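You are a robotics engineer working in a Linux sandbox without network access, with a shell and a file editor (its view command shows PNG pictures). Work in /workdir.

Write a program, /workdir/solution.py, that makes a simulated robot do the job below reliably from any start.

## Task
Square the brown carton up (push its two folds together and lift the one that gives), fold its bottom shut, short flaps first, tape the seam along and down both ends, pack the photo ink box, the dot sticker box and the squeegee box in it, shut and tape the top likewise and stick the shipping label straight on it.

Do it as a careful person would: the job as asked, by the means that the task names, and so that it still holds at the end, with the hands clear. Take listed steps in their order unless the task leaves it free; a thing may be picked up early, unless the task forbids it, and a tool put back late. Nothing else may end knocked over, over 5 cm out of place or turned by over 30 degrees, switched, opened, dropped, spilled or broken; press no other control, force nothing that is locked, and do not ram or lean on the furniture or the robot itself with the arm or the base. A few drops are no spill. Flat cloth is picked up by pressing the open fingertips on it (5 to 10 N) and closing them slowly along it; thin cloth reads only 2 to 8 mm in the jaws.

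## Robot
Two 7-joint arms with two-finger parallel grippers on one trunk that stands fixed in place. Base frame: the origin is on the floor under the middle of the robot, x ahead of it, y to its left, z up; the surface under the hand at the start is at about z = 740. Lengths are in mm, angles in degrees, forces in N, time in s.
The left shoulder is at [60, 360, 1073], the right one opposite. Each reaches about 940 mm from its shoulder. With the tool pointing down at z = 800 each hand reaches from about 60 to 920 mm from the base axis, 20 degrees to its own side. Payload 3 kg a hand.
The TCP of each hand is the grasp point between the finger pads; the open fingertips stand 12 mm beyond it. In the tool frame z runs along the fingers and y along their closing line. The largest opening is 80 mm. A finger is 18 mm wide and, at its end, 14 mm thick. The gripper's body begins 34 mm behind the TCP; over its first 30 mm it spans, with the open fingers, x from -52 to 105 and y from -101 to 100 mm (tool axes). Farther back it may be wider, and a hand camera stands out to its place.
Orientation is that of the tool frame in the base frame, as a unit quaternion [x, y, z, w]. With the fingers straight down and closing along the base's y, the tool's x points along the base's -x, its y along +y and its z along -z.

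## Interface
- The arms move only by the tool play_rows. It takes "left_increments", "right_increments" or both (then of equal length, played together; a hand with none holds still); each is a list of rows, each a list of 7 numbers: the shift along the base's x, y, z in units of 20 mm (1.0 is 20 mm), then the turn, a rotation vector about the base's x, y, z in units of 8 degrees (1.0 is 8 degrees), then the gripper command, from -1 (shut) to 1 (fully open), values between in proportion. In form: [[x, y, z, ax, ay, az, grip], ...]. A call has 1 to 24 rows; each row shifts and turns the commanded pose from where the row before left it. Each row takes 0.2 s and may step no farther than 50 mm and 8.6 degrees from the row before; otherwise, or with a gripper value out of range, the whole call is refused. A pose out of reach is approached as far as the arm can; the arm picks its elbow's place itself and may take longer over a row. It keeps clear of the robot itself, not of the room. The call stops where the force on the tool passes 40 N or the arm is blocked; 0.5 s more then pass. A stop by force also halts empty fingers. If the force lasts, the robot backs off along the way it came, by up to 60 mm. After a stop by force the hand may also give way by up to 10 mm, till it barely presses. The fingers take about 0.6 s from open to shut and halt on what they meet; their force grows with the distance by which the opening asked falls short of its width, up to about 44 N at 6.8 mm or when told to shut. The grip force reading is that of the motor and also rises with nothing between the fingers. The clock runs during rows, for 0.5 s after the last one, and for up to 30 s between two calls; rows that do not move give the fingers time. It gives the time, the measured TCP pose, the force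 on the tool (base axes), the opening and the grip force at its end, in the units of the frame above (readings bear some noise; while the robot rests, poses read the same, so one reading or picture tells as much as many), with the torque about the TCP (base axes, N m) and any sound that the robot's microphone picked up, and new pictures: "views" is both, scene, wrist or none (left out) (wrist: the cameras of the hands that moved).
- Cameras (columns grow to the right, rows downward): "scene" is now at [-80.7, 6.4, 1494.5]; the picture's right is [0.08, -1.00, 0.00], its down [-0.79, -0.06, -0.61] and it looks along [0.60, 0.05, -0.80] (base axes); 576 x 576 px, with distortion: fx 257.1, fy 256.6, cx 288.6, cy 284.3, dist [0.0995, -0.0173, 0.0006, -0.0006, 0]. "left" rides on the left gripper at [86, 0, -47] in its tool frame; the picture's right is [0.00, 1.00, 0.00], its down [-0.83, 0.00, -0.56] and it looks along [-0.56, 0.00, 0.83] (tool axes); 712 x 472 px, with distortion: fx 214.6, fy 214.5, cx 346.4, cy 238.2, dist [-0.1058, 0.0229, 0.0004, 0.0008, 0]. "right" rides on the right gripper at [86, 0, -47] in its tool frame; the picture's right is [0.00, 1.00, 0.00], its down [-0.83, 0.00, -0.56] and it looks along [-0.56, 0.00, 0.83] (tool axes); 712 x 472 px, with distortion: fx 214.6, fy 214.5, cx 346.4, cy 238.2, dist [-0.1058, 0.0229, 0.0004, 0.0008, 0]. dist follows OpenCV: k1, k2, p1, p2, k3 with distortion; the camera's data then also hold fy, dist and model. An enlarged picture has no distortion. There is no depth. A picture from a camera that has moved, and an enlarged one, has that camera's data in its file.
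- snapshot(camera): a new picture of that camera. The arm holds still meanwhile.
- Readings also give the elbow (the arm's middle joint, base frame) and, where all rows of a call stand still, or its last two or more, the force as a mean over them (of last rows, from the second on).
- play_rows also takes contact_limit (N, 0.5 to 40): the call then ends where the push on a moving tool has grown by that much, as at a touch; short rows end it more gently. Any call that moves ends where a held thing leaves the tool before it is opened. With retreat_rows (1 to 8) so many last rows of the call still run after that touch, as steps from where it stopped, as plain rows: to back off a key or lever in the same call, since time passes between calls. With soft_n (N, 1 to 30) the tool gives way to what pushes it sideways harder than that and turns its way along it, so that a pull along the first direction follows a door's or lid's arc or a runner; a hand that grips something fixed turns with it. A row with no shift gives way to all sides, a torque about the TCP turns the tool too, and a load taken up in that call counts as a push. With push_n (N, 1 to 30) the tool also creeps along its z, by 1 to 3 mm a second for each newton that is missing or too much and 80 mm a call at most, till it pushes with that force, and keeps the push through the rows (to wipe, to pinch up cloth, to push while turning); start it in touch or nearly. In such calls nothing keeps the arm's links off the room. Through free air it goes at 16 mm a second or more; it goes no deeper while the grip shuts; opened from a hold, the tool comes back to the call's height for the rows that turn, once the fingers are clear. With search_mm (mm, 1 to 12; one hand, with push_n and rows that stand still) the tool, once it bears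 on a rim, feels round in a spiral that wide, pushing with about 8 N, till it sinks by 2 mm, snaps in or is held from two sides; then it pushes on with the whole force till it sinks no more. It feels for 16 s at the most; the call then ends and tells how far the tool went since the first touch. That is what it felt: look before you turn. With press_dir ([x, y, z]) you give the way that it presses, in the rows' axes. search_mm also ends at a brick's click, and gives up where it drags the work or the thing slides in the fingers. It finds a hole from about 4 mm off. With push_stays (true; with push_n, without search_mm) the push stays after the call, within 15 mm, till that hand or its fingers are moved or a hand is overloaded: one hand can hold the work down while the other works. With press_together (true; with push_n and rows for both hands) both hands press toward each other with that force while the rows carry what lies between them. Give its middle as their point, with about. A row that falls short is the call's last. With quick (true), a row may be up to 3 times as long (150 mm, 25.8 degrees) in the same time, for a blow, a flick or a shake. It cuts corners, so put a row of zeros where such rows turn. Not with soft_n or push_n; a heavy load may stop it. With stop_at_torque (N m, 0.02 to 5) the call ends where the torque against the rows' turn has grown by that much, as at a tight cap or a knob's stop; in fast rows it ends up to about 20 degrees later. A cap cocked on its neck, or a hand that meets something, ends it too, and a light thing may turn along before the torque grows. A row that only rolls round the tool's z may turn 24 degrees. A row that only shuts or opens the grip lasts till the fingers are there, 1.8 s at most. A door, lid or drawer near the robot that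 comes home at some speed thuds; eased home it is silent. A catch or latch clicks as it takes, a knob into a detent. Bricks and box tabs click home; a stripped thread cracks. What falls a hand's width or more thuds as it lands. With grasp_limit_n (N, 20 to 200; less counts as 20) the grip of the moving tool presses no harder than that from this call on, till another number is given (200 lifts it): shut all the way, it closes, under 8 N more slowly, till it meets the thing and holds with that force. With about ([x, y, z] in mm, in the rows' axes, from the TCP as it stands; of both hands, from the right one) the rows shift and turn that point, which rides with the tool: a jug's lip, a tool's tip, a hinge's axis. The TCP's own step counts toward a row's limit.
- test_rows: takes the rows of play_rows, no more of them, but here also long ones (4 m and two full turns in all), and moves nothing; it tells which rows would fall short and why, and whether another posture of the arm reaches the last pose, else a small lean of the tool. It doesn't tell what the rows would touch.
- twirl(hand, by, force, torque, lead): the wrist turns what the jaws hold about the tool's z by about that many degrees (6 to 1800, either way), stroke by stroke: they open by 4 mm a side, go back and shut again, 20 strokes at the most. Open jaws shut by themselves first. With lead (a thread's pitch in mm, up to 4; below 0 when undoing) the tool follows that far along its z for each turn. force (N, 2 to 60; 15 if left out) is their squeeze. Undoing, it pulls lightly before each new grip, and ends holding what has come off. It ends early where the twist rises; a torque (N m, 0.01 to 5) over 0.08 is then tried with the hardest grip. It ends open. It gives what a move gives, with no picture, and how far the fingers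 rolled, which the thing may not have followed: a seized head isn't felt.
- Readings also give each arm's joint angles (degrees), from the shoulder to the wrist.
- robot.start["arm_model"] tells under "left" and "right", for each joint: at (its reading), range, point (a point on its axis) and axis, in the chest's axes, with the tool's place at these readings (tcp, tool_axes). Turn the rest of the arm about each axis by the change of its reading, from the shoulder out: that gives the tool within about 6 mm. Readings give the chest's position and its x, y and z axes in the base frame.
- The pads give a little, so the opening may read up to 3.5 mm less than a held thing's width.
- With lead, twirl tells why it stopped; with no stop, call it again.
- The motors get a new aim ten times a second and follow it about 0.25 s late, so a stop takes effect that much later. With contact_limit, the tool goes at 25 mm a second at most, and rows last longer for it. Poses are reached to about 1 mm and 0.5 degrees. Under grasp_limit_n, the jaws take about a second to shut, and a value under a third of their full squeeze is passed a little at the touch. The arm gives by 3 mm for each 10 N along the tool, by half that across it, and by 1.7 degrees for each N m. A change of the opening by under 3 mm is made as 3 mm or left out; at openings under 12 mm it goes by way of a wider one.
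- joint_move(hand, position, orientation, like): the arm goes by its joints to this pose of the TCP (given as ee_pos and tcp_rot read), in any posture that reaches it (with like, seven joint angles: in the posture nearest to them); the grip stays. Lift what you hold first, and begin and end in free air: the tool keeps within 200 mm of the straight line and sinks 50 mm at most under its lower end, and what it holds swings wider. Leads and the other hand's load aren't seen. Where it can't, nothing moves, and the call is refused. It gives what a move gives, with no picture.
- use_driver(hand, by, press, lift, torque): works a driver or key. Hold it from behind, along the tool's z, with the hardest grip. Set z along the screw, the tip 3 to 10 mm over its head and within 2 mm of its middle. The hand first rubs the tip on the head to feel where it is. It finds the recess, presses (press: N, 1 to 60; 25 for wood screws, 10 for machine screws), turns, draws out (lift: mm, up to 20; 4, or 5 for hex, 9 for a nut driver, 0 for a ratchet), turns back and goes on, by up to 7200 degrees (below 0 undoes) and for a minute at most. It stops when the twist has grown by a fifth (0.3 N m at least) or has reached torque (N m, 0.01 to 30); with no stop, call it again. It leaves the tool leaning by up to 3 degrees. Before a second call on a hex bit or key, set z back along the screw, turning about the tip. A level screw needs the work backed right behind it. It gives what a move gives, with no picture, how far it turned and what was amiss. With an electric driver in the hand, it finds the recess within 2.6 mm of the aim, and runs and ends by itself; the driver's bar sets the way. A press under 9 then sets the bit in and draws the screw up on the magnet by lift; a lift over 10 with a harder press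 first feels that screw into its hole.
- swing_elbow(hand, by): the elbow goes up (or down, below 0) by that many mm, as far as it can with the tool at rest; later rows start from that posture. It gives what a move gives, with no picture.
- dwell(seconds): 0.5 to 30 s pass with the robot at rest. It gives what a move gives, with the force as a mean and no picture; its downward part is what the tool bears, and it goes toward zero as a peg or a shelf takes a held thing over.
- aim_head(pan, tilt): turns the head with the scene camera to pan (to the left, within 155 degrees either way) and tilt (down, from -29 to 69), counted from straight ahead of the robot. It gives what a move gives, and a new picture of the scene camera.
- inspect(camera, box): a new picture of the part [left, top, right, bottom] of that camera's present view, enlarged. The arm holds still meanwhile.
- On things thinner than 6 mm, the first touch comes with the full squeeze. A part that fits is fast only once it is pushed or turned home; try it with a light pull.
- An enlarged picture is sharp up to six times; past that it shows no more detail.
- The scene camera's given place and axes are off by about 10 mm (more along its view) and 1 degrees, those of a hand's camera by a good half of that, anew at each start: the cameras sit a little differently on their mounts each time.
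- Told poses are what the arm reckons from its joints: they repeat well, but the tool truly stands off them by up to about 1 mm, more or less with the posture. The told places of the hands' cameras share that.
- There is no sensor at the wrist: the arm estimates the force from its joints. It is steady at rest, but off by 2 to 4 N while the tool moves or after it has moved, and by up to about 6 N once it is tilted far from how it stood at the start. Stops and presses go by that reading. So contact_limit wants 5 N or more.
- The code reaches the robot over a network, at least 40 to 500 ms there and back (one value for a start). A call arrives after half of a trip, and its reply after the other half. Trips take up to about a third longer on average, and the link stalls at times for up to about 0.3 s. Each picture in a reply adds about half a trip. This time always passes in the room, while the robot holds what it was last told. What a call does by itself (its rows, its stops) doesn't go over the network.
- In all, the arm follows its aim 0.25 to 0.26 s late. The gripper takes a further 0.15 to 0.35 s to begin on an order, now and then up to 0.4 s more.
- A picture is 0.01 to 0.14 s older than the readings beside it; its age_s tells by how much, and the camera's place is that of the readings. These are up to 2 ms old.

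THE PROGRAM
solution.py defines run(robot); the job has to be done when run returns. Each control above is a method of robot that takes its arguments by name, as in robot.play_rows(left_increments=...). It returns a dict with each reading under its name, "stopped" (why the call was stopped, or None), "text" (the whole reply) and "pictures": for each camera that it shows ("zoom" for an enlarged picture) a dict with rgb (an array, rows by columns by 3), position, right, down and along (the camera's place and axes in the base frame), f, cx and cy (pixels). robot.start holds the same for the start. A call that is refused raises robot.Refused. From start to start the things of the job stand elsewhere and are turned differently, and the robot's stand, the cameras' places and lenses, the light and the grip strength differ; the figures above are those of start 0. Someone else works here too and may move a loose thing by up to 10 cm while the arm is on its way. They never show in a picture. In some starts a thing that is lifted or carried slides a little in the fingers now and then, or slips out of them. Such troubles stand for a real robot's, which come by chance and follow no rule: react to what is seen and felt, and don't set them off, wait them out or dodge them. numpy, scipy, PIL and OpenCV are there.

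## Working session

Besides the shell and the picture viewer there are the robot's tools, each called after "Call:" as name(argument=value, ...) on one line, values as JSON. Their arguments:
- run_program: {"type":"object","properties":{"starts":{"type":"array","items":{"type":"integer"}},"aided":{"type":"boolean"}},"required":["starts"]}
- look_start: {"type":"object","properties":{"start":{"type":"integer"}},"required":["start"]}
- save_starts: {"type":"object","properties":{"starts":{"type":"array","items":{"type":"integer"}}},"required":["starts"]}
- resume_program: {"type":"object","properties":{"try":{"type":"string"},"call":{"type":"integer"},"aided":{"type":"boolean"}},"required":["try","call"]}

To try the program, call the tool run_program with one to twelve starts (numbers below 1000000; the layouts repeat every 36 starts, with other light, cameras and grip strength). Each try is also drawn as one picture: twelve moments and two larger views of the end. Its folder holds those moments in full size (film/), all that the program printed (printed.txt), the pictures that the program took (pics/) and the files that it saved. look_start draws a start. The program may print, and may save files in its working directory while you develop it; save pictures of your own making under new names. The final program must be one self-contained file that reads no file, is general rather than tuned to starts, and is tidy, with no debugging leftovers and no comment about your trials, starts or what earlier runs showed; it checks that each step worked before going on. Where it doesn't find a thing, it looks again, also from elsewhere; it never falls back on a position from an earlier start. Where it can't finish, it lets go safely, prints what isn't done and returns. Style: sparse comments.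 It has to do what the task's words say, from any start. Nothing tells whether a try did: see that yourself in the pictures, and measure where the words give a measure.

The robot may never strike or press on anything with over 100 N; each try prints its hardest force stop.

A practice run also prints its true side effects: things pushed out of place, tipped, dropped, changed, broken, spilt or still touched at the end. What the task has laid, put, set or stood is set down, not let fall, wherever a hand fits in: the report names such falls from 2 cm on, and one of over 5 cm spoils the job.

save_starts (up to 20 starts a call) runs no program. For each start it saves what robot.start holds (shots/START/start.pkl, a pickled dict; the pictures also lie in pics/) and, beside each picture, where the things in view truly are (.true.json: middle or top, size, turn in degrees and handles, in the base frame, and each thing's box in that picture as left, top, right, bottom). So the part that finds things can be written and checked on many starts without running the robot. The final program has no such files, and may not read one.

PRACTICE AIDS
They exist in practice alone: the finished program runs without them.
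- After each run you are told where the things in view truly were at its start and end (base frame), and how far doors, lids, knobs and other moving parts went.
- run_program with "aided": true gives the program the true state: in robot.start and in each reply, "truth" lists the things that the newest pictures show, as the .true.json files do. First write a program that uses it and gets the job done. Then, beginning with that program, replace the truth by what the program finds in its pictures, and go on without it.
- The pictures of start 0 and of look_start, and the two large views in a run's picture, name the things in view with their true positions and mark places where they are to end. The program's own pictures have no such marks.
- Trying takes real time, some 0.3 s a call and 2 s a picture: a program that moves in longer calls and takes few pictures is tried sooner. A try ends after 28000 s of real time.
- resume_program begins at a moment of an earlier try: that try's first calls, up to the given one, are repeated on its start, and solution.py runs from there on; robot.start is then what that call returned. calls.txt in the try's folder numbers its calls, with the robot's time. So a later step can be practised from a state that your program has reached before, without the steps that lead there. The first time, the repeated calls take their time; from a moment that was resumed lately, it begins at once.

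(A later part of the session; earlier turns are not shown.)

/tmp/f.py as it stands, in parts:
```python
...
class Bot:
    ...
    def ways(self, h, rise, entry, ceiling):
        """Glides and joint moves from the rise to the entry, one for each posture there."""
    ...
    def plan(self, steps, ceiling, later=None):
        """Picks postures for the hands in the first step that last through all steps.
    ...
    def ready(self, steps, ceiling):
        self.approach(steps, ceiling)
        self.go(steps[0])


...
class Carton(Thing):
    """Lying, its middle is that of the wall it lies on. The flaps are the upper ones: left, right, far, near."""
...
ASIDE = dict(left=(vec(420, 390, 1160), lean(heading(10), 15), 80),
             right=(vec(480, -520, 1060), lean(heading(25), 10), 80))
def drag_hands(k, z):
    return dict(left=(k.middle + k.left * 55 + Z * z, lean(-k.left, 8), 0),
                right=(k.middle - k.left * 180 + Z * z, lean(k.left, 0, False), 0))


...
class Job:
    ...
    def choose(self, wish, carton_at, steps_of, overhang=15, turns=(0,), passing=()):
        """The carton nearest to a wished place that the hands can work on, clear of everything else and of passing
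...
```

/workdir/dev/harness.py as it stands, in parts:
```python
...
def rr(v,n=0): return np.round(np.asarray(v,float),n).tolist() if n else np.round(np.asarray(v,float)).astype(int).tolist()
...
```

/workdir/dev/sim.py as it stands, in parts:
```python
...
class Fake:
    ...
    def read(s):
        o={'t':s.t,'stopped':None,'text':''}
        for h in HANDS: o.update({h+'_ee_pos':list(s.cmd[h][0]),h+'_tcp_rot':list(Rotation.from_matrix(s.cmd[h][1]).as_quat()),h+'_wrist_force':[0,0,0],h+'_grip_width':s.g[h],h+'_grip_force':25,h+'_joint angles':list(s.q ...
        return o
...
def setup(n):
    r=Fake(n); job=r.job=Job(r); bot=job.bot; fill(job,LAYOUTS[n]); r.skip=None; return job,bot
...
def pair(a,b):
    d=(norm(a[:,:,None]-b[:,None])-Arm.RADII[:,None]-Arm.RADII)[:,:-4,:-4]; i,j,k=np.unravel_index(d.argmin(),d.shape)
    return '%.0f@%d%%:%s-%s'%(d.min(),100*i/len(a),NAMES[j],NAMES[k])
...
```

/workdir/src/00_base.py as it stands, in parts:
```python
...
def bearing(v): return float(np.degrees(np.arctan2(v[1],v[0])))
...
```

```bash
cd /workdir && export OMP_NUM_THREADS=1 OPENBLAS_NUM_THREADS=1 && cp -r src bak092 && cp solution.py solution_092.py && cat runs/092_start420/calls.txt | tr '\n' ';' && sed -n 1,89p src/10_arm.py && sed -n 145,241p src/10_arm.py
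```

```text
1 3.5 s play_rows;2 4.5 s play_rows;3 4.7 s inspect;4 5.1 s inspect;5 5.5 s snapshot;6 5.9 s snapshot;7 10.3 s play_rows;8 11.2 s play_rows;9 11.4 s snapshot;10 15.5 s play_rows;11 16.4 s play_rows;12 16.7 s snapshot;13 21.6 s play_rows;14 22.6 s play_rows;15 22.8 s snapshot;16 26.8 s play_rows;17 27.7 s play_rows;18 27.9 s snapshot;19 42.0 s play_rows;20 43.6 s joint_move;21 44.9 s joint_move;22 46.1 s play_rows;23 47.1 s play_rows;24 51.9 s play_rows;25 52.8 s play_rows;26 53.0 s inspect;27 53.4 s inspect;28 53.7 s snapshot;29 54.1 s snapshot;30 60.5 s play_rows;31 61.4 s play_rows;32 62.3 s play_rows;33 64.1 s play_rows;34 68.0 s play_rows;35 68.9 s play_rows;36 69.1 s inspect;37 69.5 s inspect;38 70.0 s snapshot;39 70.3 s snapshot;40 77.0 s play_rows;41 77.9 s play_rows;42 78.9 s play_rows;43 83.6 s play_rows;44 84.5 s play_rows;45 84.7 s inspect;46 85.1 s inspect;47 85.5 s snapshot;48 85.9 s snapshot;49 93.0 s play_rows;50 94.0 s play_rows;51 94.9 s play_rows;52 99.7 s play_rows;53 100.6 s play_rows;54 100.9 s inspect;55 101.3 s inspect;56 101.9 s snapshot;57 102.3 s snapshot;58 108.9 s play_rows;59 109.9 s play_rows;60 110.8 s play_rows;61 115.6 s play_rows;62 116.5 s play_rows;
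class Arm:
    """Kinematics of one arm for many postures at once, with balls for its bulk."""
    RADII=vec(*[60]*8,35,35,60,60,46,46,46,26,26,26,26,20,20,26,26,50,25)
    BENDS=np.vstack([np.zeros(7),np.random.default_rng(0).uniform(-1,1,(40,7))*(60,50,60,30,60,50,30)])
    CORES=np.r_[RADII[:-4],12,12,RADII[-2:]]
    EMPTY=np.array([(0,0,-150)]*2)
    def __init__(self,model,chest,side):
        self.side=side; self.zero=np.array(model['at']); self.low,self.high=(np.array(model['range'])+(5.0,-5.0)).T
        self.points=np.array(model['point'])+chest; self.axes=np.array([unit(a) for a in model['axis']])
        self.tcp=np.array(model['tcp'])+chest; self.tool=Rotation.from_matrix(np.array(model['tool_axes']).T).as_matrix()
        self.load=Arm.EMPTY
        self.cross=[np.cross(np.eye(3),a) for a in self.axes]
        self.seeds=self.low+(self.high-self.low)*np.random.default_rng(0).uniform(0.12,0.88,(90,7))
    def forward(self,q):
        n=len(q); R=np.tile(np.eye(3),(n,1,1)); t=np.zeros((n,3)); points,axes=np.empty((2,n,7,3))
        angle=(q-self.zero)[:,:,None,None]; s,c=sin(angle),1-cos(angle)
        for i,K in enumerate(self.cross):
            points[:,i]=R@self.points[i]+t; axes[:,i]=R@self.axes[i]
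            R=R+R@(s[:,i]*K+c[:,i]*(K@K)); t=points[:,i]-R@self.points[i]
        return R@self.tcp+t,R@self.tool,points,axes
    def solve(self,pose,q,rounds):
        """Least joint motion toward a pose; a joint at its end stays there."""
        for k in range(rounds+1):
            state=p,R,points,axes=self.forward(q)
            miss=np.hstack([(pose[0]-p)/1000,Rotation.from_matrix(pose[1]@R.transpose(0,2,1)).as_rotvec()])
            if k==rounds: return q,norm(miss*[1000,1000,1000,300,300,300]),state
            J=np.concatenate([np.cross(axes,p[:,None]-points)/1000,axes],2)
            for _ in range(2):
                change=(J@np.linalg.solve(J.transpose(0,2,1)@J+1e-5*np.eye(6),miss[...,None]))[...,0]
                stuck=np.where(change>0,q>=self.high,q<=self.low); J[stuck]=0
                if not stuck.any(): break
            q=np.clip(q+np.degrees(change*np.minimum(1,0.4/(abs(change).max(1,keepdims=True)+1e-9))),self.low,self.high)
    def postures(self,pose,q):
        kept=[]; seeds=np.vstack([q,self.seeds])
        for rounds in (22,8):
            found,miss,_=self.solve(pose,seeds,rounds)
            for x in found[(miss<2)&(abs(found[:,[0,2]]).max(1)<140)]:
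                if not kept or abs(x-kept).max(1).min()>7: kept.append(x)
            if not kept: break
            seeds=np.repeat(kept,3,0); seeds+=np.random.default_rng(0).normal(0,16,seeds.shape)
        return np.array(kept).reshape(-1,7)
    def balls(self,state):
        p,R,P,W=state; W=W*np.where(np.arange(7)%2,1,-self.side)[:,None]
        C=[P[:,2]-k*W[:,2] for k in (220,150,80)]+[P[:,3]+k*W[:,3] for k in (-60,0,60)]+[P[:,4]-k*W[:,4] for k in (300,220)]
        C+=[P[:,4]-k*W[:,4]-75*W[:,5] for k in (150,80)]+[P[:,5]+k*W[:,5] for k in (-70,10)]+[P[:,6]-k*W[:,6] for k in (160,95,30)]
        C+=[p+R@vec(0,y,-70) for y in (-75,-25,25,75)]+[p+R@vec(90,0,-68),p+R@vec(-35,0,-68),p+R@vec(0,28,-12),p+R@vec(0,-28,-12)]+[p+R@x for x in self.load]
        return np.stack(C,1)
    def comfort(self,q,state):
        """Degrees left to the joint limits; less where the shoulder is wound up, the arm stretched or the elbow near the table or the head's post."""
        elbow=state[2][:,3]; stretch=norm(state[2][:,5]-state[2][:,1]); limits=4+np.minimum(q-self.low,self.high-q).min(1)
        return np.min([limits,8+(135-abs(q[:,[0,2]]).max(1))/2,720-stretch,q[:,3]-20,(elbow[:,2]-930)/5,(norm(elbow[:,:2]-(-110,0))-160)/3],0)
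    def spare(self,pose):
        """How much farther the wrist could reach."""
        way=pose[0]-210*pose[1][:,2]-self.points[1]; axial=way@pose[1][:,2]
        return 720-np.hypot(axial,np.sqrt(way@way-axial**2)-88)
    def follow(self,poses,q):
        score=np.full(len(q),30.0); trace=[]
        for pose in poses:
            was=q; q,miss,state=self.solve(pose,q,3); trace.append(self.balls(state))
            score=np.min([score,self.comfort(q,state),np.where(miss>3,-50,99),(50-abs(q-was).max(1))/2],0)
        return q,score,np.stack(trace,1)

def apart(a,b):
    """Score for the gap between two arms' ball traces."""
    a,b,radii=a[...,:-4,:],b[...,:-4,:],Arm.RADII[:-4]
    square=(a*a).sum(-1)[...,None]+(b*b).sum(-1)[...,None,:]-2*a@np.swapaxes(b,-1,-2)
    return ((np.sqrt(abs(square))-radii[:,None]-radii).min((-3,-2,-1))-10)/1.5

def dense(steps,held):
    """Closely spaced poses of both hands along steps, each a dict of poses by hand."""
    path={h:[steps[0].get(h,held[h])] for h in HANDS}
    for step in steps[1:]:
        glides={h:Glide(path[h][-1],step.get(h,path[h][-1])) for h in HANDS}
        n=int(max(g.steps(40,10) for g in glides.values()))+1
        for h,g in glides.items(): path[h]+=[g.at(k/n) for k in range(1,n+1)]
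    return path

class Way:
    """One arm's way to the start of a path: a glide or joint moves, and the postures these end in."""
    def __init__(self,glide,postures,cost,score,transit):
        self.glide,self.postures,self.cost,self.score,self.transit=glide,postures,cost,score,transit
        self.trace=self.end=None

class Plan:
    def __init__(self,score,value,rise,entry,ways,order):
        self.score,self.value,self.rise,self.entry,self.ways,self.order=score,value,rise,entry,ways,order
        self.elbow_room=apart(ways['left'].trace,ways['right'].trace)

        dip=(trace[...,2]-Arm.RADII)[...,6:].min((-2,-1))-ceiling
        return np.minimum(self.free(trace)+slack,40+dip)
    def ways(self,h,rise,entry,ceiling):
        """Glides and joint moves from the rise to the entry, one for each posture there."""
        arm=self.arm[h]; q=self.joints(h)[None]
        if entry is None: return [Way(None,q,0,30,self.balls(h)[None].repeat(11,0))]
        up=Glide(self.aim[h],rise); q=arm.follow([up.at(k) for k in np.linspace(0,1,6)],q)[0]; out=[]
        slack=max(0,20-arm.comfort(q,arm.forward(q))[0]); fade=np.linspace(1,0,11)
        for long_way in (False,True):
            glide=Glide(rise,entry,long_way); n=10*(int(glide.steps(40,10)/10)+1)
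            if abs(glide.roll)<300:
                end,score,trace=arm.follow([glide.at(k/n) for k in range(n+1)],q); trace=trace[0,::n//10]
                out.append(Way(glide,end,long_way,min(score[0]+min(slack,15)*(score[0]>0),self.passable(trace,ceiling,slack)),trace))
        ends=arm.postures(entry,q); stops=np.vstack([ends,arm.postures(rise,q)[::2]])
        for end in ends:
            middle=(q+end)/2
            for vias in (middle,np.vstack([middle+Arm.BENDS,stops])):
                lines=end+(q-end)*fade[:,None]+(vias-middle)[:,None]*(1-abs(2*fade-1))[:,None]; state=arm.forward(lines.reshape(-1,7))
                traces=arm.balls(state).reshape(len(vias),11,-1,3); comfort=arm.comfort(lines.reshape(-1,7),state).reshape(-1,11)
                scores=np.minimum((comfort+slack*fade).min(1),self.passable(traces,ceiling,slack))
                wander=norm(state[0].reshape(-1,11,1,3)-np.linspace(rise[0],entry[0],11)).min(2).max(1)
                costs=2+np.maximum(wander-100,0)/25+norm(vias-q)/80+norm(vias-end)/80; i=(np.minimum(scores,18)-costs).argmax()
                if scores[i]>min(comfort[0,-1],15)-2 and wander[i]<130: break
            out.append(Way(None,lines[i,[5,10] if i else [10]],costs[i],scores[i],traces[i]))
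        return out
    def options(self,h,ways,poses):
        ends,scores,traces=self.arm[h].follow(poses,np.array([way.postures[-1] for way in ways]))
        for way,end,score,trace in zip(ways,ends,np.minimum(scores,self.free(traces)),traces):
            way.end,way.score,way.trace=end,min(way.score,score),trace
        return ways
    def best_trace(self,h,poses):
        """Score and ball trace of the arm's best posture for a path, from wherever."""
        starts=self.arm[h].postures(poses[0],self.joints(h))
        if not len(starts): return -50,None
        _,scores,traces=self.arm[h].follow(poses,starts); scores=np.minimum(scores,self.free(traces))
        return scores.max(),traces[scores.argmax()]
    def plan(self,steps,ceiling,later=None):
        """Picks postures for the hands in the first step that last through all steps.

        The hands get there above the ceiling. Later steps are those that the left arm
        goes on to without a break, while the right one starts anew."""
        rise={h:self.raised(h,self.aim[h],ceiling) for h in steps[0]}
        entry={h:self.raised(h,steps[0][h],ceiling) for h in steps[0]}
        path=dense([entry]+steps,self.aim)
        ways={h:self.options(h,self.ways(h,rise.get(h),entry.get(h),ceiling),path[h]) for h in HANDS}
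        if later:
            path=dense(later,{h:path[h][-1] for h in HANDS}); right=self.best_trace('right',path['right'])[1]
            _,scores,traces=self.arm['left'].follow(path['left'],np.array([way.end for way in ways['left']]))
            if right is not None: scores=np.minimum(scores,apart(traces,right))
            for way,score in zip(ways['left'],np.minimum(scores,self.free(traces))): way.score=min(way.score,score)
        best=None; shortlist=[sorted(ways[h],key=lambda way:way.cost-min(way.score,20))[:12] for h in HANDS]
        for a,b in itertools.product(*shortlist):
            if best and min(a.score,b.score,20)-a.cost-b.cost<=best.value: continue
            orders=[(min(apart(a.transit,b.transit[:1]),apart(a.transit[-1:],b.transit),20),HANDS),
                    (min(apart(a.transit[:1],b.transit),apart(a.transit,b.transit[-1:]),20),HANDS[::-1])]
            if a.glide and b.glide: orders.insert(0,(min(apart(a.transit,b.transit),20),None))
            passing,order=max(orders,key=lambda o:o[0])
            score=min(a.score,b.score,passing,apart(a.trace,b.trace)); value=score-a.cost-b.cost
            if not best or value>best.value: best=Plan(score,value,rise,entry,dict(left=a,right=b),order)
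        return best
    def enter(self,plan):
        """Takes the hands over the ceiling to above the first step of a plan."""
        if plan is None or plan.score<0: raise Trouble('no posture fits the move')
        if any(norm(plan.rise[h][0]-self.aim[h][0])>1 for h in plan.rise): self.go(plan.rise)
        if plan.order is None: self.sweep({h:plan.ways[h].glide for h in HANDS})
        for h in plan.order or ():
            if plan.ways[h].glide: self.sweep({h:plan.ways[h].glide})
            elif h in plan.entry:
                for posture in plan.ways[h].postures: self.swing(h,posture)
    def swing(self,h,posture,splits=2):
        """A joint move, in parts where the tool would stray far from the straight line or the robot finds no way."""
        q=self.joints(h); p,R=self.arm[h].forward(np.array([q,(q+posture)/2,posture]))[:2]
        whole=not splits or norm(p[1]-(p[0]+p[2])/2)<140
        if whole:
            try: self.last=self.robot.joint_move(hand=h,position=p[2].tolist(),orientation=Rotation.from_matrix(R[2]).as_quat().tolist(),like=posture.tolist())
            except self.robot.Refused as refusal:
                if not splits: raise Trouble(str(refusal)) from None
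                whole=False
        if not whole: self.swing(h,(q+posture)/2,splits-1); self.swing(h,posture,splits-1)
        self.aim[h]=self.pose(h)[:2]+self.aim[h][2:]
        if self.last['stopped']: raise Trouble(self.last['stopped'])
    def best(self,choices,ceiling,good=10):
        """Plans (steps, note) pairs in turn until one is good; returns the best plan and its note."""
        plans=[]
        for steps,note in choices:
            plans.append((self.plan(steps,ceiling),note))
            if plans[-1][0].score>=good: break
        return max(plans,key=lambda x:x[0].score,default=(None,None))
    def spare(self,steps): return min(self.arm[h].spare(pose) for step in steps for h,pose in step.items())
    def approach(self,steps,ceiling,later=None):
        """Takes the hands to above the first step; if that is a tight fit, by way of their places aside."""
        plan=self.plan(steps,ceiling,later); empty={h:ASIDE[h] for h in steps[0] if self.aim[h][2]>0}
        if plan.score<min(6,plan.elbow_room) and empty:
            detour=self.plan([empty],ceiling)
            if detour.score>plan.score: self.enter(detour); plan=self.plan(steps,ceiling,later)
        self.enter(plan)
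    def ready(self,steps,ceiling): self.approach(steps,ceiling); self.go(steps[0])
```

View /workdir/runs/092_start420/film.png

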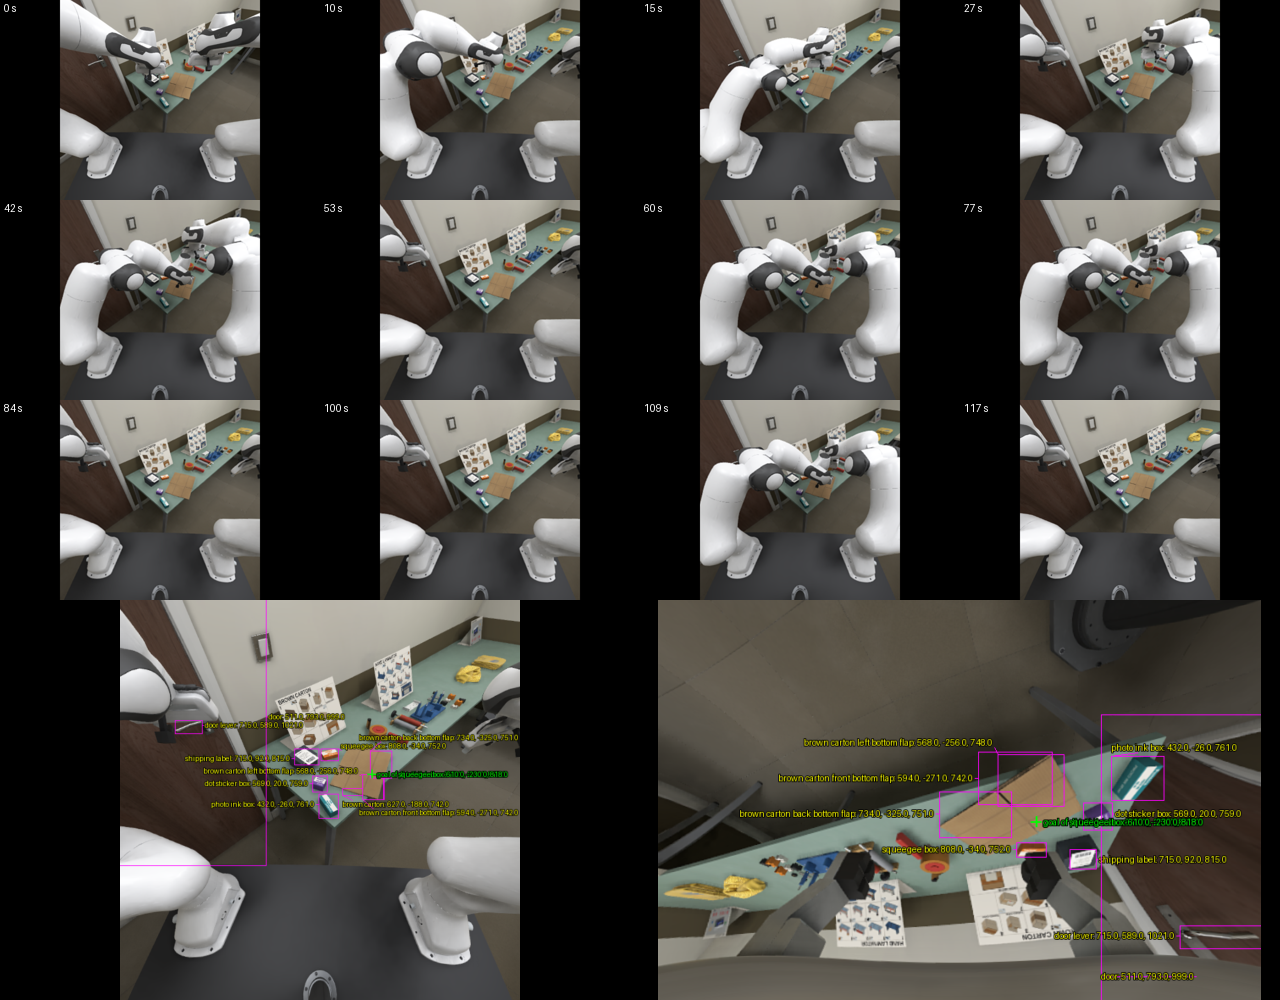

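```bash
cd /workdir && export OMP_NUM_THREADS=1 OPENBLAS_NUM_THREADS=1 && sed -n 1,106p src/30_poses.py; cat dev/sim.py; cat dev/fake.py | head -90
```

```text
# --- Hand poses; k is the carton ---
def both(pose): return {h:pose(h) for h in HANDS}
def right_only(poses): return [dict(right=pose) for pose in poses]

def camera_hand(target,toward,tilt,distance):
    """The hand's camera looks at the target from that far, tipped from the vertical toward a level direction."""
    R=lean(toward,tilt-34)
    return target-distance*(toward*sin(tilt)-Z*cos(tilt))-R@vec(86,0,-47),R,80

ASIDE=dict(left=(vec(420,390,1160),lean(heading(10),15),80),right=(vec(480,-520,1060),lean(heading(25),10),80))

def drag_hands(k,z): return dict(left=(k.middle+k.left*55+Z*z,lean(-k.left,8),0),right=(k.middle-k.left*180+Z*z,lean(k.left,0,False),0))

def fold_hands(k,angle,squeeze=None,z=0,lag=False):
    """A fingertip edge in the crease of each fold of the lying carton, where a squeeze opens it best; the right one carries its fold up."""
    u=-k.left; x=80*np.clip((angle-25)/65,0,1)**1.3; late=np.clip((angle-45)/45,0,1); early=np.interp(angle,[14,45],[1,0])
    if squeeze is None: squeeze=np.interp(angle,[8,25,40],[9,3,0])
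    if lag: x,late,early=80,1,0
    tilt=4+30*late+2*(1-early); L,R=lean(u,tilt),lean(-u,18*early-4,False)
    left=k.middle+u*(x+0.8*squeeze-105)+Z*(1.9+18*sin(tilt)+np.interp(angle,[2,6,30],[0,2,3])+z)
    right=k.middle+u*(x-1.2*squeeze+105+150*cos(angle))+Z*(150*sin(angle)-3+6.3*early-8*late+z)
    return dict(left=(left-12*L[:,2]+9*L[:,0],L,50),right=(right-12*R[:,2]-9*R[:,0],R,50))

def fold_steps(k):
    """An outline of the opening of the flat carton."""
    return [fold_hands(k,2,-12)]+[fold_hands(k,a) for a in (40,55,70,80,92)]+[fold_hands(k,30,0,30,True)]

def pinch_hands(k,opening=0,z=0,out=75):
    """Each hand on one long flap of the upturned carton."""
    wall=75*(k.far*sin(k.skew)-k.left*cos(k.skew))+1.75*k.far
    return both(lambda h:(k.middle-SIDE[h]*(wall-k.left*out)+Z*(240+z),lean(-k.left*SIDE[h],28),opening))

def short_hands(k,x,z):
    """The back of a finger x inside each short flap's crease."""
    def hand(h):
        inward=-SIDE[h]*k.left; R=frame(inward*sin(10)-Z*cos(10),-k.far)
        return k.at(0,0,z-4.5)+inward*(x-105)-40*(inward*cos(10)+Z*sin(10))-12*R[:,2],R,80
    return both(hand)

def hold_hand(k,z): return tip(k.at(0,-42,z),lean(k.far,8),80)
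def far_hand(k,across,z): return tip(k.at(70,across,z),lean(spin(np.interp(across,[65,150],[45,60]))@-k.far,45))
def near_hand(k,across,z): return tip(k.at(-50,-across,z),lean(k.far,np.interp(across,[135,170],[12,2])))
def straddle_hand(k,z): return tip(k.at(52,0,z),lean(spin(45)@-k.far,45),70)
def beside_hand(k,z): return tip(k.at(40,60,z),lean(spin(25)@-k.far,40))

def sagged(points,angle):
    """Waypoints that get behind a flared flap, lowered if it is bent out farther than usual."""
    return [(x,z+min(0,75*cos(angle)-32)*np.interp(z,[30,52],[1,0])) for x,z in points]

def long_arc(angle):
    """(across, height) of a fingertip that folds a long flap in from this angle."""
    flared=sagged([(165,22),(158,22),(150,22),(141,27),(133,32),(120,42),(107,52)],angle) if angle<-8 else [(130,57),(118,57),(106,57)]
    return flared+[(95,57),(85,57),(75,55),(65,50),(56,41),(49,31),(44,20),(40,9),(38,2),(38,-1)]

def long_steps(k):
    """An outline of the folding of the long flaps, for picking postures."""
    far,near=long_arc(k.flaps[2]),long_arc(k.flaps[3])
    steps=[dict(left=far_hand(k,*far[0]),right=hold_hand(k,100)),dict(right=hold_hand(k,-21))]+[dict(left=far_hand(k,*p)) for p in far[::3]]
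    steps+=right_only([hold_hand(k,100),near_hand(k,near[0][0],90),near_hand(k,*near[0]),near_hand(k,*near[-1])])
    return steps+[dict(left=straddle_hand(k,-6))]

def gun_hand(k,grip,along,up,pitch,pry=0):
    """The right hand's pose for the roller's axle over the seam, with the handle ahead and pitched up. The hand is pitched more by the angle that the gun pries the jaws."""
    x=-cos(pitch)*k.left-sin(pitch)*Z; y=-sin(pitch)*k.left+cos(pitch)*Z; axes=np.column_stack([x,y,np.cross(x,y)])
    return k.at(along,0,up+1.75)+axes@(grip[0]-Gun.ROLLER),axes@spin(-pry)@grip[1],0

def roller_hand(k,grip,run,pitch,press,pry=0,drag=2):
    """The same for a point run mm along the tape from mid seam, aimed so that the yielding arm presses with that force."""
    end=np.sign(run); over=abs(run)-108.5; normal=heading(90-end*90*np.clip(over/20,0,1))[:2]
    axle=vec(end*min(abs(run),108.5),-max(over-20,0))+12*normal
    force=press*normal-drag*vec(normal[1],-normal[0])
    lever=200*vec(-sin(pitch),cos(pitch))-33*vec(cos(pitch),sin(pitch))
    along,up=axle-0.25*(force-(0,3.5))-4.4e-5*(force@lever-315*cos(pitch))*lever
    return gun_hand(k,grip,along,up,pitch,pry)

def tape_steps(k,grip):
    """An outline of the taping, for picking postures."""
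    first=[(-150,20,92),(-112,-52,97),(-112,5,97),(-105,9,80),(-40,10,80)]; rest=[(110,9,75),(135,14,60),(130,-4,24),(114,-58,20),(195,-10,55),(170,70,75),(0,90,85)]
    steps=right_only(gun_hand(k,grip,*p) for p in first)+[dict(left=p) for p in (straddle_hand(k,25),beside_hand(k,20),beside_hand(k,-8))]
    return steps+right_only(gun_hand(k,grip,*p) for p in rest)

def lay_gun_poses(gun,side):
    """The gun hangs by its end; the hand tips it so that it won't stand on its roller, and draws it out flat."""
    toward=heading(gun.yaw)
    arc=[(100,375,0),(250,345,45),(250,295,45),(200,277,45),(140,247,45),(80,195,45),(35,130,45),(8,60,30),(0,20,30),(0,2,30)]
    return [(gun.at(Gun.END)+toward*x+Z*z,lean(toward,tilt,side),0) for x,z,tilt in arc]

def clamp_hands(middle,yaw,turned,tilt,squeeze):
    """Both hands' open fingertips on the end walls of a carton that is turned about its seam."""
    up=turn(-heading(yaw),turned)@Z
    def hand(h):
        inward=SIDE[h]*heading(yaw); R=frame(inward*cos(tilt)-up*sin(tilt),-up)
        return middle-inward*(108.5-squeeze+9*abs(sin(tilt)))-12*R[:,2],R,80
    return both(hand)

def flare_hands(k,long,angle,z=0):
    """A finger inside each short or each long flap; of the long ones the left hand takes the near one."""
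    def hand(h):
        out,R=SIDE[h]*k.left,lean(k.far,0)
        early=np.interp(angle,[-8,35],[1,0])*long
        if long: out,R=(-k.far,lean(-k.left,38,False)) if h=='left' else (k.far,turn(k.left,-10)@lean(k.left,12))
        point=k.at(15*long+12*early*SIDE[h],0,3.5*long-3.25)+out*(106.75-30*long+54*sin(angle)-2*cos(angle))+Z*(54*cos(angle)+2*sin(angle)+9*abs(R[2,0])+z)
        return point+40*R[:,1]*np.sign(R[:,1]@out)-12*R[:,2],R,80
    return both(hand)

import glob,sys,os
exec(compile(''.join(open(f).read() for f in sorted(glob.glob('/workdir/src/*.py')))+open('/workdir/dev/harness.py').read(),'all','exec'))
LAYOUTS=json.load(open('/workdir/dev/layouts.json'))
np.set_printoptions(precision=1,suppress=True,linewidth=200)
class Fake:
    class Refused(Exception): pass
    def __init__(s,n):
        s.start=pickle.load(open('/workdir/shots/%d/start.pkl'%n,'rb')); s.arm={h:Arm(s.start['arm_model'][h],np.array(s.start['chest position']),SIDE[h]) for h in HANDS}
        s.q={h:np.array(s.start[h+'_joint angles'])[None] for h in HANDS}; s.g={h:80 for h in HANDS}; s.t=0
        s.cmd={h:[x[0] for x in s.arm[h].forward(s.q[h])[:2]] for h in HANDS}; s.start=dict(s.start,**s.read()); s.job=None; s.reset()
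    def reset(s): s.mg=99; s.gap=99; s.err=0; s.near=(99,''); s.jm=0; s.scores=[]
    def read(s):
        o={'t':s.t,'stopped':None,'text':''}
        for h in HANDS: o.update({h+'_ee_pos':list(s.cmd[h][0]),h+'_tcp_rot':list(Rotation.from_matrix(s.cmd[h][1]).as_quat()),h+'_wrist_force':[0,0,0],h+'_grip_width':s.g[h],h+'_grip_force':25,h+'_joint angles':list(s.q[h][0])})
        return o
    def play_rows(s,**kw):
        rows={h:np.array(kw[h+'_increments']) for h in HANDS if h+'_increments' in kw}; n=len(next(iter(rows.values())))
        for i in range(n):
            for h in rows:
                r=rows[h][i]; assert norm(r[:3])<=2.5 and norm(r[3:6])<=8.6/8,'step %s'%r
                p,R=s.cmd[h]; s.cmd[h]=p+r[:3]*20,Rotation.from_rotvec(np.radians(r[3:6]*8)).as_matrix()@R; s.g[h]=(r[6]+1)*40
                s.q[h],e,st=s.arm[h].solve(s.cmd[h],s.q[h],3); s.err=max(s.err,e[0]); s.mg=min(s.mg,s.arm[h].comfort(s.q[h],st)[0])
                if (i%2 or i==n-1) and s.cmd[h][0][2]<960:
                    P=hand_points((*s.cmd[h],s.g[h])); s.near=min(s.near,(P[-len(PALM):,2].min()-TABLE,h[0]+'table'))
                    for b in s.job.blocks.values():
                        if b.name!=s.skip and norm(b.middle-s.cmd[h][0])<260: s.near=min(s.near,(b.box().distance(P).min(),h[0]+b.name[:3]))
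                    if s.skip!='gun' and h=='right': s.near=min(s.near,(min(b.distance(P).min() for b in s.job.gun.boxes()),'gun'))
            s.t+=0.2
            if i%2 or i==n-1: s.gap=min(s.gap,apart(*[s.arm[h].balls(s.arm[h].forward(s.q[h])) for h in HANDS])*1.5+10)
        s.t+=0.8; return s.read()
    def joint_move(s,hand,position,orientation,like):
        s.q[hand]=np.array(like)[None]; s.cmd[hand]=vec(*position),Rotation.from_quat(orientation).as_matrix(); s.t+=4; s.jm+=1; return s.read()
Eye=lambda bot:None
Job.look=Job.shows_inside=lambda *a:True
Job.look_at_grip=lambda s:None
class Blind:
    def __getattr__(s,k): return lambda *a,**kw:[]
Eye=lambda bot:Blind()
def locate(thing,views): return Match(thing,100,100,0,np.zeros(3))
def fake(n,steps=None,verbose=True):
    r=Fake(n); job=r.job=Job(r); bot=job.bot; fill(job,LAYOUTS[n%36]); out=[]
    enter=bot.enter
    def loud(plan):
        r.scores.append('%.0f'%plan.score+('' if plan.score>=2.5 else '(%.0f,%.0f)'%tuple(w.score for w in plan.ways.values()))); plan.score=max(plan.score,0); enter(plan)
    bot.enter=loud; pick=job.pick; restage=job.restage; rake=job.tow
    def picking(h,block,*a): r.skip=block.name; pick(h,block,*a)
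    def restaging(block,k): r.scores.append('(re:'+block.name[:3]); return restage(block,k)
    def raking(block,*t): r.skip=block.name; a=block.middle; ok=rake(block,*t); r.scores.append('(rake%s'%rr([(block.middle-a)@job.along,(block.middle-a)@job.back])); return ok
    job.pick=picking; job.restage=restaging; job.tow=raking; job.taped=type('S',(set,),dict(remove=lambda s,x:None))()
    globals()['expect']=lambda c,why:c or 'fingers' in why or 'bear' in why or r.scores.append('(FAIL '+why)
    for name in steps or STEPS:
        r.reset(); r.skip='gun' if 'gun' in name or name=='tape' else None; t0=time.time()
        try: getattr(job,name)()
        except Exception as e: out.append('%s ABORT %r'%(name,e)); verbose and traceback.print_exc(); break
        bad=r.mg<4 or r.gap<10 or r.err>5 or r.near[0]<(-2 if name=='open_up' else 3) or any('(' in x and x!='2(' and not(name=='flare' and x[:2]=='2(') for x in r.scores)
        line='%s[%s m%.0f g%.0f e%.0f %s%.0f j%d]'%(name,' '.join(r.scores),r.mg,r.gap,r.err,r.near[1],r.near[0],r.jm)
        if verbose: print('%s t%.0f cpu%.1f'%(line,r.t,time.time()-t0),rr(r.q['left'][0]),rr(r.q['right'][0]))
        if bad: out.append(line)
        if name in ('drag','stand','square','flip','slide') and os.environ.get('AT'): d=job.carton.middle-job.corner; out.append('%s%d,%d,%d'%(name[:2],d@job.along,d@job.back,job.carton.yaw))
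    return out,job
def setup(n):
    r=Fake(n); job=r.job=Job(r); bot=job.bot; fill(job,LAYOUTS[n]); r.skip=None; return job,bot
def revive(run,n):
    S=pickle.load(open('/workdir/runs/%s/step%03d.pkl'%(run,n),'rb')); job,bot=setup(0); r=bot.robot; L=S['last']
    job.__dict__.update(thaw(S['job'])); furnish(job); bot.arm['right'].load=S['load']
    for h in HANDS: r.q[h]=np.array(L[h+'_joint angles'])[None]; r.cmd[h]=[x[0] for x in r.arm[h].forward(r.q[h])[:2]]; r.g[h]=L[h+'_grip_width']
    bot.last=r.read(); bot.aim={h:bot.pose(h)[:2]+S['aim'][h][2:] for h in HANDS}; return job,bot
def limits(bot,h,poses,q=None):
    arm=bot.arm[h]
    if q is None:
        Q=arm.postures(poses[0],bot.joints(h)); _,sc,tr=arm.follow(poses,Q); q=Q[np.minimum(sc,bot.free(tr)).argmax()]
    q=q[None]; w={}
    for i,p in enumerate(poses):
        q,e,st=arm.solve(p,q,2); el=st[2][0,3]; m=np.minimum(q-arm.low,arm.high-q)[0]
        for k,v in [('q%d'%(j+1),m[j]) for j in range(7)]+[('elz',(el[2]-930)/5),('pole',(norm(el[:2]-(-110,0))-160)/3),('room',bot.free(arm.balls(st)[:,None])[0]),('err',99 if e[0]<5 else -50)]:
            w[k]=min(w.get(k,(999,)),(v,i))
    return ' '.join('%s:%.0f@%d%%'%(k,v,100*i/len(poses)) for k,(v,i) in sorted(w.items(),key=lambda x:x[1])[:3] if v<25)
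NAMES='l3 l3 l3 l4 l4 l4 l5 l5 l5b l5b l6 l6 l7 l7 l7 h h h h cam blk'.split()
def pair(a,b):
    d=(norm(a[:,:,None]-b[:,None])-Arm.RADII[:,None]-Arm.RADII)[:,:-4,:-4]; i,j,k=np.unravel_index(d.argmin(),d.shape)
    return '%.0f@%d%%:%s-%s'%(d.min(),100*i/len(a),NAMES[j],NAMES[k])
if __name__=='__main__' and 'LIB' not in globals():
    if len(sys.argv)==2: fake(int(sys.argv[1]))
    else:
        from multiprocessing import Pool
        ns=list(range(36)) if sys.argv[1]=='all' else [int(a) for a in sys.argv[1].split(',')]
        def one(n): return fake(n,STEPS[:int(sys.argv[2])+1],False)[0]
        for n,o in zip(ns,Pool(2).map(one,ns,1)): print(n,rr(LAYOUTS[n]['corner'][:2]),*o)
exec(open('/workdir/dev/bik.py').read())
exec(open('/workdir/dev/plan.py').read())
class Fake:
    Refused=Exception
    def __init__(s,q,g=None):
        s.q={h:np.array(q[h],float) for h in ARM}; s.g=dict(g or {'left':80,'right':80}); s.t=0
        s.cmd={h:ARM[h].fk(s.q[h])[:2] for h in ARM}; s.reset(); s.start=dict(s.read(),arm_model=S0['arm_model']); s.start['chest position']=S0['chest position']
    def reset(s): s.mg={h:(99,0) for h in ARM}; s.gp=(999,); s.err=0; s.low=2000
    def read(s):
        o={'t':s.t,'stopped':None,'text':''}
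        for h in ARM:
            p,R=s.cmd[h]; o.update({h+'_ee_pos':list(p.round(1)),h+'_tcp_rot':list(Rot.from_matrix(R).as_quat()),h+'_wrist_force':[0,0,0],h+'_grip_width':s.g[h],h+'_joint angles':list(s.q[h])})
        return o
    def note(s):
        for h in ARM:
            m=ARM[h].margin(s.q[h]); s.mg[h]=min(s.mg[h],(int(m.min()),int(m.argmin())+1))
        s.gp=min(s.gp,gap(s.q['left'],s.q['right'],s.g['left'],s.g['right'])+(round(s.t,1),))
    def play_rows(s,**kw):
        rows={h:np.array(kw[h+'_increments']) for h in ARM if h+'_increments' in kw}; n=len(next(iter(rows.values())))
        for i in range(n):
            for h in rows:
                r=rows[h][i]; assert np.linalg.norm(r[:3])<=2.5 and (np.linalg.norm(r[3:6])<=8.6/8 or np.linalg.norm(np.cross(r[3:6],s.cmd[h][1][:,2]))<0.02),'step %s'%r
                p,R=s.cmd[h]; s.cmd[h]=p+r[:3]*20,Rot.from_rotvec(np.radians(r[3:6]*8)).as_matrix()@R; s.g[h]=(r[6]+1)*40
                q,e,_=step(ARM[h],s.cmd[h][0][None],s.cmd[h][1][None],s.q[h][None],2); s.q[h]=q[0]; s.err=max(s.err,e[0])
            s.t+=0.2
            if i%2 or i==n-1: s.note()
        s.t+=0.8; return s.read()
    def joint_move(s,hand,position,orientation,like):
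        s.q[hand]=np.array(like); s.cmd[hand]=A(*position),Rot.from_quat(orientation).as_matrix(); s.t+=3; return s.read()
    def dwell(s,seconds): s.t+=seconds; return s.read()
    def rep(s,tag):
        print('%-10s t%3.0f err%3.0f L%s R%s gap%s'%(tag,s.t,s.err,s.mg['left'],s.mg['right'],s.gp),s.q['left'].round().astype(int),s.q['right'].round().astype(int)); s.reset()
def lastq(run,n=None):
    L=[l for l in map(json.loads,open(glob.glob('/workdir/runs/%s*/log.jsonl'%run)[0])) if 'left_joint angles' in l[3] and (n is None or l[0]<=n)]
    return {h:L[-1][3][h+'_joint angles'] for h in ARM}
```

```bash
cd /workdir && export OMP_NUM_THREADS=1 OPENBLAS_NUM_THREADS=1 && sed -n 36,47p src/00_base.py; cat > /tmp/d1.py <<'EOF'
LIB=1
exec(open('/workdir/dev/sim.py').read())
def one(n):
    job,bot=setup(n); k=job.carton; bot.ready([ASIDE],job.ceiling)
    goal=job.choose((360,130),lambda spot:Carton(spot,bearing(job.along)),fold_steps,50,(0,-6,-12))
    steps=[drag_hands(k,50),drag_hands(k,20),drag_hands(goal,20)]
    p=bot.plan(steps,job.ceiling); a,b=p.ways['left'],p.ways['right']
    return '%d %s yaw%.0f score %.0f (%.0f %.0f) trace %s transit %s %s %s %s'%(n,rr(k.middle[:2]),k.yaw,p.score,a.score,b.score,pair(a.trace,b.trace),pair(a.transit,b.transit),p.order,bool(a.glide),bool(b.glide))
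from multiprocessing import Pool
for x in Pool(2).map(one,range(36)): print(x)
EOF
python3 /tmp/d1.py
```

```text
def spin(a): return np.array([[cos(a),-sin(a),0],[sin(a),cos(a),0],[0,0,1]])
def on_table(p): return vec(p[0],p[1],TABLE)

def frame(z,x):
    z=unit(z); x=unit(x-z*np.dot(x,z))
    return np.column_stack([x,np.cross(z,x),z])

def lean(toward,angle,camera_low=True):
    """Fingers down and tipped toward a level direction, closing across it."""
    x=toward*cos(angle)+Z*sin(angle)
    return frame(toward*sin(angle)-Z*cos(angle),-x if camera_low else x)

0 [562, -103] yaw-45 score 20 (20 22) trace 80@62%:blk-cam transit 80@90%:blk-cam None True True
1 [562, -244] yaw-45 score 20 (20 20) trace 80@62%:blk-cam transit 80@90%:blk-cam None True True
2 [534, -262] yaw-37 score 20 (21 21) trace 74@0%:l7-l5 transit 74@90%:l7-l5 None True True
3 [618, -17] yaw-68 score 20 (21 22) trace 77@62%:blk-cam transit 80@90%:blk-cam None True True
4 [587, -132] yaw-54 score 20 (21 20) trace 80@62%:blk-cam transit 80@90%:blk-cam None True True
5 [563, -90] yaw-42 score 20 (20 22) trace 79@60%:blk-cam transit 80@90%:blk-cam None True True
6 [604, -95] yaw-44 score 20 (20 22) trace 78@71%:blk-cam transit 80@90%:blk-cam None True True
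7 [483, -106] yaw-40 score 17 (17 20) trace 79@62%:blk-cam transit 80@90%:blk-cam None True True
8 [580, -214] yaw-42 score 20 (21 21) trace 78@62%:blk-cam transit 80@90%:blk-cam None True True
9 [657, -140] yaw-48 score 20 (21 20) trace 80@83%:blk-cam transit 80@90%:blk-cam None True True
10 [589, -86] yaw-34 score 20 (21 22) trace 75@66%:blk-cam transit 80@90%:blk-cam None True True
11 [556, -262] yaw-35 score 20 (20 22) trace 40@0%:l7-l5 transit 40@90%:l7-l5 None True True
12 [642, -204] yaw-61 score 20 (21 20) trace 80@71%:blk-cam transit 80@90%:blk-cam None True True
13 [574, -197] yaw-32 score 20 (21 21) trace 77@66%:blk-cam transit 80@90%:blk-cam None True True
14 [648, -103] yaw-63 score 20 (22 22) trace 80@62%:blk-cam transit 80@90%:blk-cam None True True
15 [549, -109] yaw-39 score 20 (20 22) trace 77@66%:blk-cam transit 80@90%:blk-cam None True True
16 [550, -135] yaw-32 score 20 (20 22) trace 77@62%:blk-cam transit 80@90%:blk-cam None True True
17 [565, -118] yaw-66 score 19 (20 19) trace 78@71%:blk-cam transit 80@90%:blk-cam None True True
18 [605, -71] yaw-62 score 20 (22 22) trace 79@62%:blk-cam transit 80@90%:blk-cam None True True
19 [596, -118] yaw-35 score 20 (21 20) trace 77@71%:blk-cam transit 80@90%:blk-cam None True True
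20 [622, -246] yaw-43 score 20 (20 20) trace 78@71%:blk-cam transit 80@90%:blk-cam None True True
21 [612, -200] yaw-19 score 17 (21 22) trace 35@0%:l7-l5 transit 35@90%:l7-l5 None True True
22 [577, -193] yaw-13 score 20 (21 21) trace 49@0%:l7-l5 transit 49@90%:l7-l5 ('left', 'right') True False
23 [656, -191] yaw-48 score 20 (21 20) trace 80@62%:blk-cam transit 80@90%:blk-cam None True True
24 [627, -188] yaw-21 score 20 (20 22) trace 49@0%:l7-l5 transit 49@90%:l7-l5 ('left', 'right') True False
25 [601, -195] yaw-21 score 20 (20 22) trace 42@0%:l7-l5 transit 42@90%:l7-l5 None True True
26 [575, -238] yaw-39 score 20 (21 20) trace 79@71%:blk-cam transit 80@90%:blk-cam None True True
27 [603, -143] yaw-48 score 20 (21 20) trace 80@62%:blk-cam transit 80@90%:blk-cam None True True
28 [651, -181] yaw-34 score 20 (21 21) trace 77@66%:blk-cam transit 78@90%:l7-l5 None True True
29 [642, -120] yaw-51 score 20 (22 22) trace 80@66%:blk-cam transit 80@90%:blk-cam None True True
30 [598, -209] yaw-45 score 20 (21 20) trace 79@62%:blk-cam transit 80@90%:blk-cam None True True
31 [639, -196] yaw-53 score 20 (21 20) trace 80@71%:blk-cam transit 80@90%:blk-cam None True True
32 [629, -244] yaw-63 score 20 (20 20) trace 77@62%:blk-cam transit 80@90%:blk-cam None True True
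33 [598, -208] yaw-45 score 20 (21 21) trace 80@62%:blk-cam transit 80@90%:blk-cam None True True
34 [616, -167] yaw-65 score 19 (22 19) trace 78@62%:blk-cam transit 80@90%:blk-cam None True True
35 [577, -63] yaw-22 score 20 (20 20) trace 72@66%:blk-cam transit 80@90%:blk-cam None True True
```

```bash
cd /workdir && cat > solution.py <<'EOF'
def run(robot):
    r=robot.start
    print({k:v for k,v in r.items() if k not in ('pictures','arm_model','truth','text')})
EOF
```

```text
(no output)
```

Call:
resume_program(try="092_start420", call=30)

```text
start 420: the program ran to its end; ended at 60 s after 0 calls; force stops 0; side effects: none; picture: runs/093_start420/film.png
truly, at the start (base frame, mm): brown carton middle [627.0, -188.0, 742.0], turned -21.0 degrees; photo ink box middle [432.0, -26.0, 761.0], turned 31.0 degrees; brown carton inside top [610.0, -230.0, 818.0], turned -21.0 degrees; dot sticker box middle [569.0, 20.0, 759.0], turned 69.0 degrees; squeegee box middle [808.0, -34.0, 752.0], turned 112.0 degrees; shipping label middle [715.0, 92.0, 815.0], turned -43.0 degrees; brown carton left bottom flap middle [568.0, -256.0, 748.0], turned to 0.0 degrees (shut 90.0, open 0.0); brown carton front bottom flap middle [594.0, -271.0, 742.0], turned to 0.0 degrees (shut 90.0, open 0.0); brown carton left wall middle [599.0, -177.0, 748.0], turned to 2.0 degrees (shut 90.0, open 0.0); label feeder middle [732.0, 111.0, 777.0], turned -43.0 degrees; brown carton left top flap middle [630.0, -98.0, 748.0], turned to 0.0 degrees (shut 90.0, open 0.0); brown carton front top flap middle [659.0, -105.0, 742.0], turned to 0.0 degrees (shut 90.0, open 0.0); brown carton back bottom flap middle [734.0, -325.0, 751.0], turned to 0.0 degrees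 (shut 90.0, open 0.0); brown carton back wall middle [766.0, -243.0, 751.0], turned to 178.0 degrees (shut 90.0, open 0.0)
truly, at the end (base frame, mm): brown carton middle [627.0, -188.0, 742.0], turned -21.0 degrees; photo ink box middle [432.0, -26.0, 761.0], turned 31.0 degrees; brown carton inside top [610.0, -230.0, 818.0], turned -21.0 degrees; dot sticker box middle [569.0, 20.0, 759.0], turned 69.0 degrees; squeegee box middle [808.0, -34.0, 752.0], turned 112.0 degrees; shipping label middle [715.0, 92.0, 815.0], turned -43.0 degrees; brown carton back wall middle [766.0, -243.0, 751.0], turned to 178.0 degrees (shut 90.0, open 0.0); brown carton left wall middle [599.0, -177.0, 748.0], turned to 2.0 degrees (shut 90.0, open 0.0); brown carton back bottom flap middle [734.0, -325.0, 751.0], turned to 0.0 degrees (shut 90.0, open 0.0); brown carton left top flap middle [630.0, -98.0, 748.0], turned to 0.0 degrees (shut 90.0, open 0.0); brown carton back top flap middle [799.0, -160.0, 751.0], turned to 0.0 degrees (shut 90.0, open 0.0); brown carton left bottom flap middle [568.0, -256.0, 748.0], turned to 0.0 degrees (shut 90.0, open 0.0); brown carton front top flap middle [659.0, -105.0, 742.0], turned to 0.0 degrees (shut 90.0, open 0.0); brown carton front bottom flap middle [594.0, -271.0, 742.0], turned to 0.0 degrees (shut 90.0, open 0.0); red tape gun middle [980.0, -374.0, 769.0], turned 50.0 degrees; label feeder middle [732.0, 111.0, 777.0], turned -43.0 degrees
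truly, parts that move: brown carton left bottom flap turns from 90 (shut) to 0 (open) degrees: 0 at the start, 0 to 0 on the way, 0 at the end; brown carton front bottom flap turns from 90 (shut) to 0 (open) degrees: 0 at the start, 0 to 0 on the way, 0 at the end; brown carton left wall turns from 90 (shut) to 0 (open) degrees: 2 at the start, 2 to 2 on the way, 2 at the end; brown carton left top flap turns from 90 (shut) to 0 (open) degrees: 0 at the start, 0 to 0 on the way, 0 at the end; brown carton front top flap turns from 90 (shut) to 0 (open) degrees: 0 at the start, 0 to 0 on the way, 0 at the end; brown carton back bottom flap turns from 90 (shut) to 0 (open) degrees: 0 at the start, 0 to 0 on the way, 0 at the end; brown carton back wall turns from 90 (shut) to 0 (open) degrees: 178 at the start, 178 to 178 on the way, 178 at the end; door lever turns from 0 (shut) to 40 (open) degrees: -0 at the start, -0 to -0 on the way, -0 at the end
{'stopped': None, 't': 59.9, 'left_ee_pos': [574.3, -160.1, 881.7], 'left_tcp_rot': [0.184, 0.98, -0.013, 0.069], 'left_wrist_force': [-0.9, -1.1, -1.6], 'left_torque': [0.0, 0.0, 0.03], 'left_grip_width': 0.0, 'left_grip_force': 15.4, 'left_joint angles': [45.2, 41.0, 0.8, 88.6, -5.6, 43.3, 28.3], 'left_elbow': [249.0, 167.9, 1256.9], 'left hand out of reach, approached as far as the arm can': 'row 17 (row 17: the arm would meet the other arm; short by 7.0 mm and 0.0 degrees)', 'right_ee_pos': [793.8, -254.1, 875.9], 'right_tcp_rot': [0.185, 0.983, 0.001, -0.001], 'right_wrist_force': [0.8, -1.9, -0.9], 'right_torque': [0.24, -0.02, 0.07], 'right_grip_width': 0.0, 'right_grip_force': 15.9, 'right_joint angles': [11.2, 47.3, -4.2, 76.4, 3.9, 56.4, 27.5], 'right_elbow': [344.0, -310.0, 1227.0], "left joints allow a turn about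 the tool's z of": [40.0, -120.0], "right joints allow a turn about the tool's z of": [0.0, -260.0], 'chest position': [0.0, 0.1, 1073.0], 'chest axes': [[1.0, 0.0, 0.0], [0.0, 1.0, 0.0], [0.0, 0.0, 1.0]], 'head pan, tilt': [2.1, 52.0]}
```

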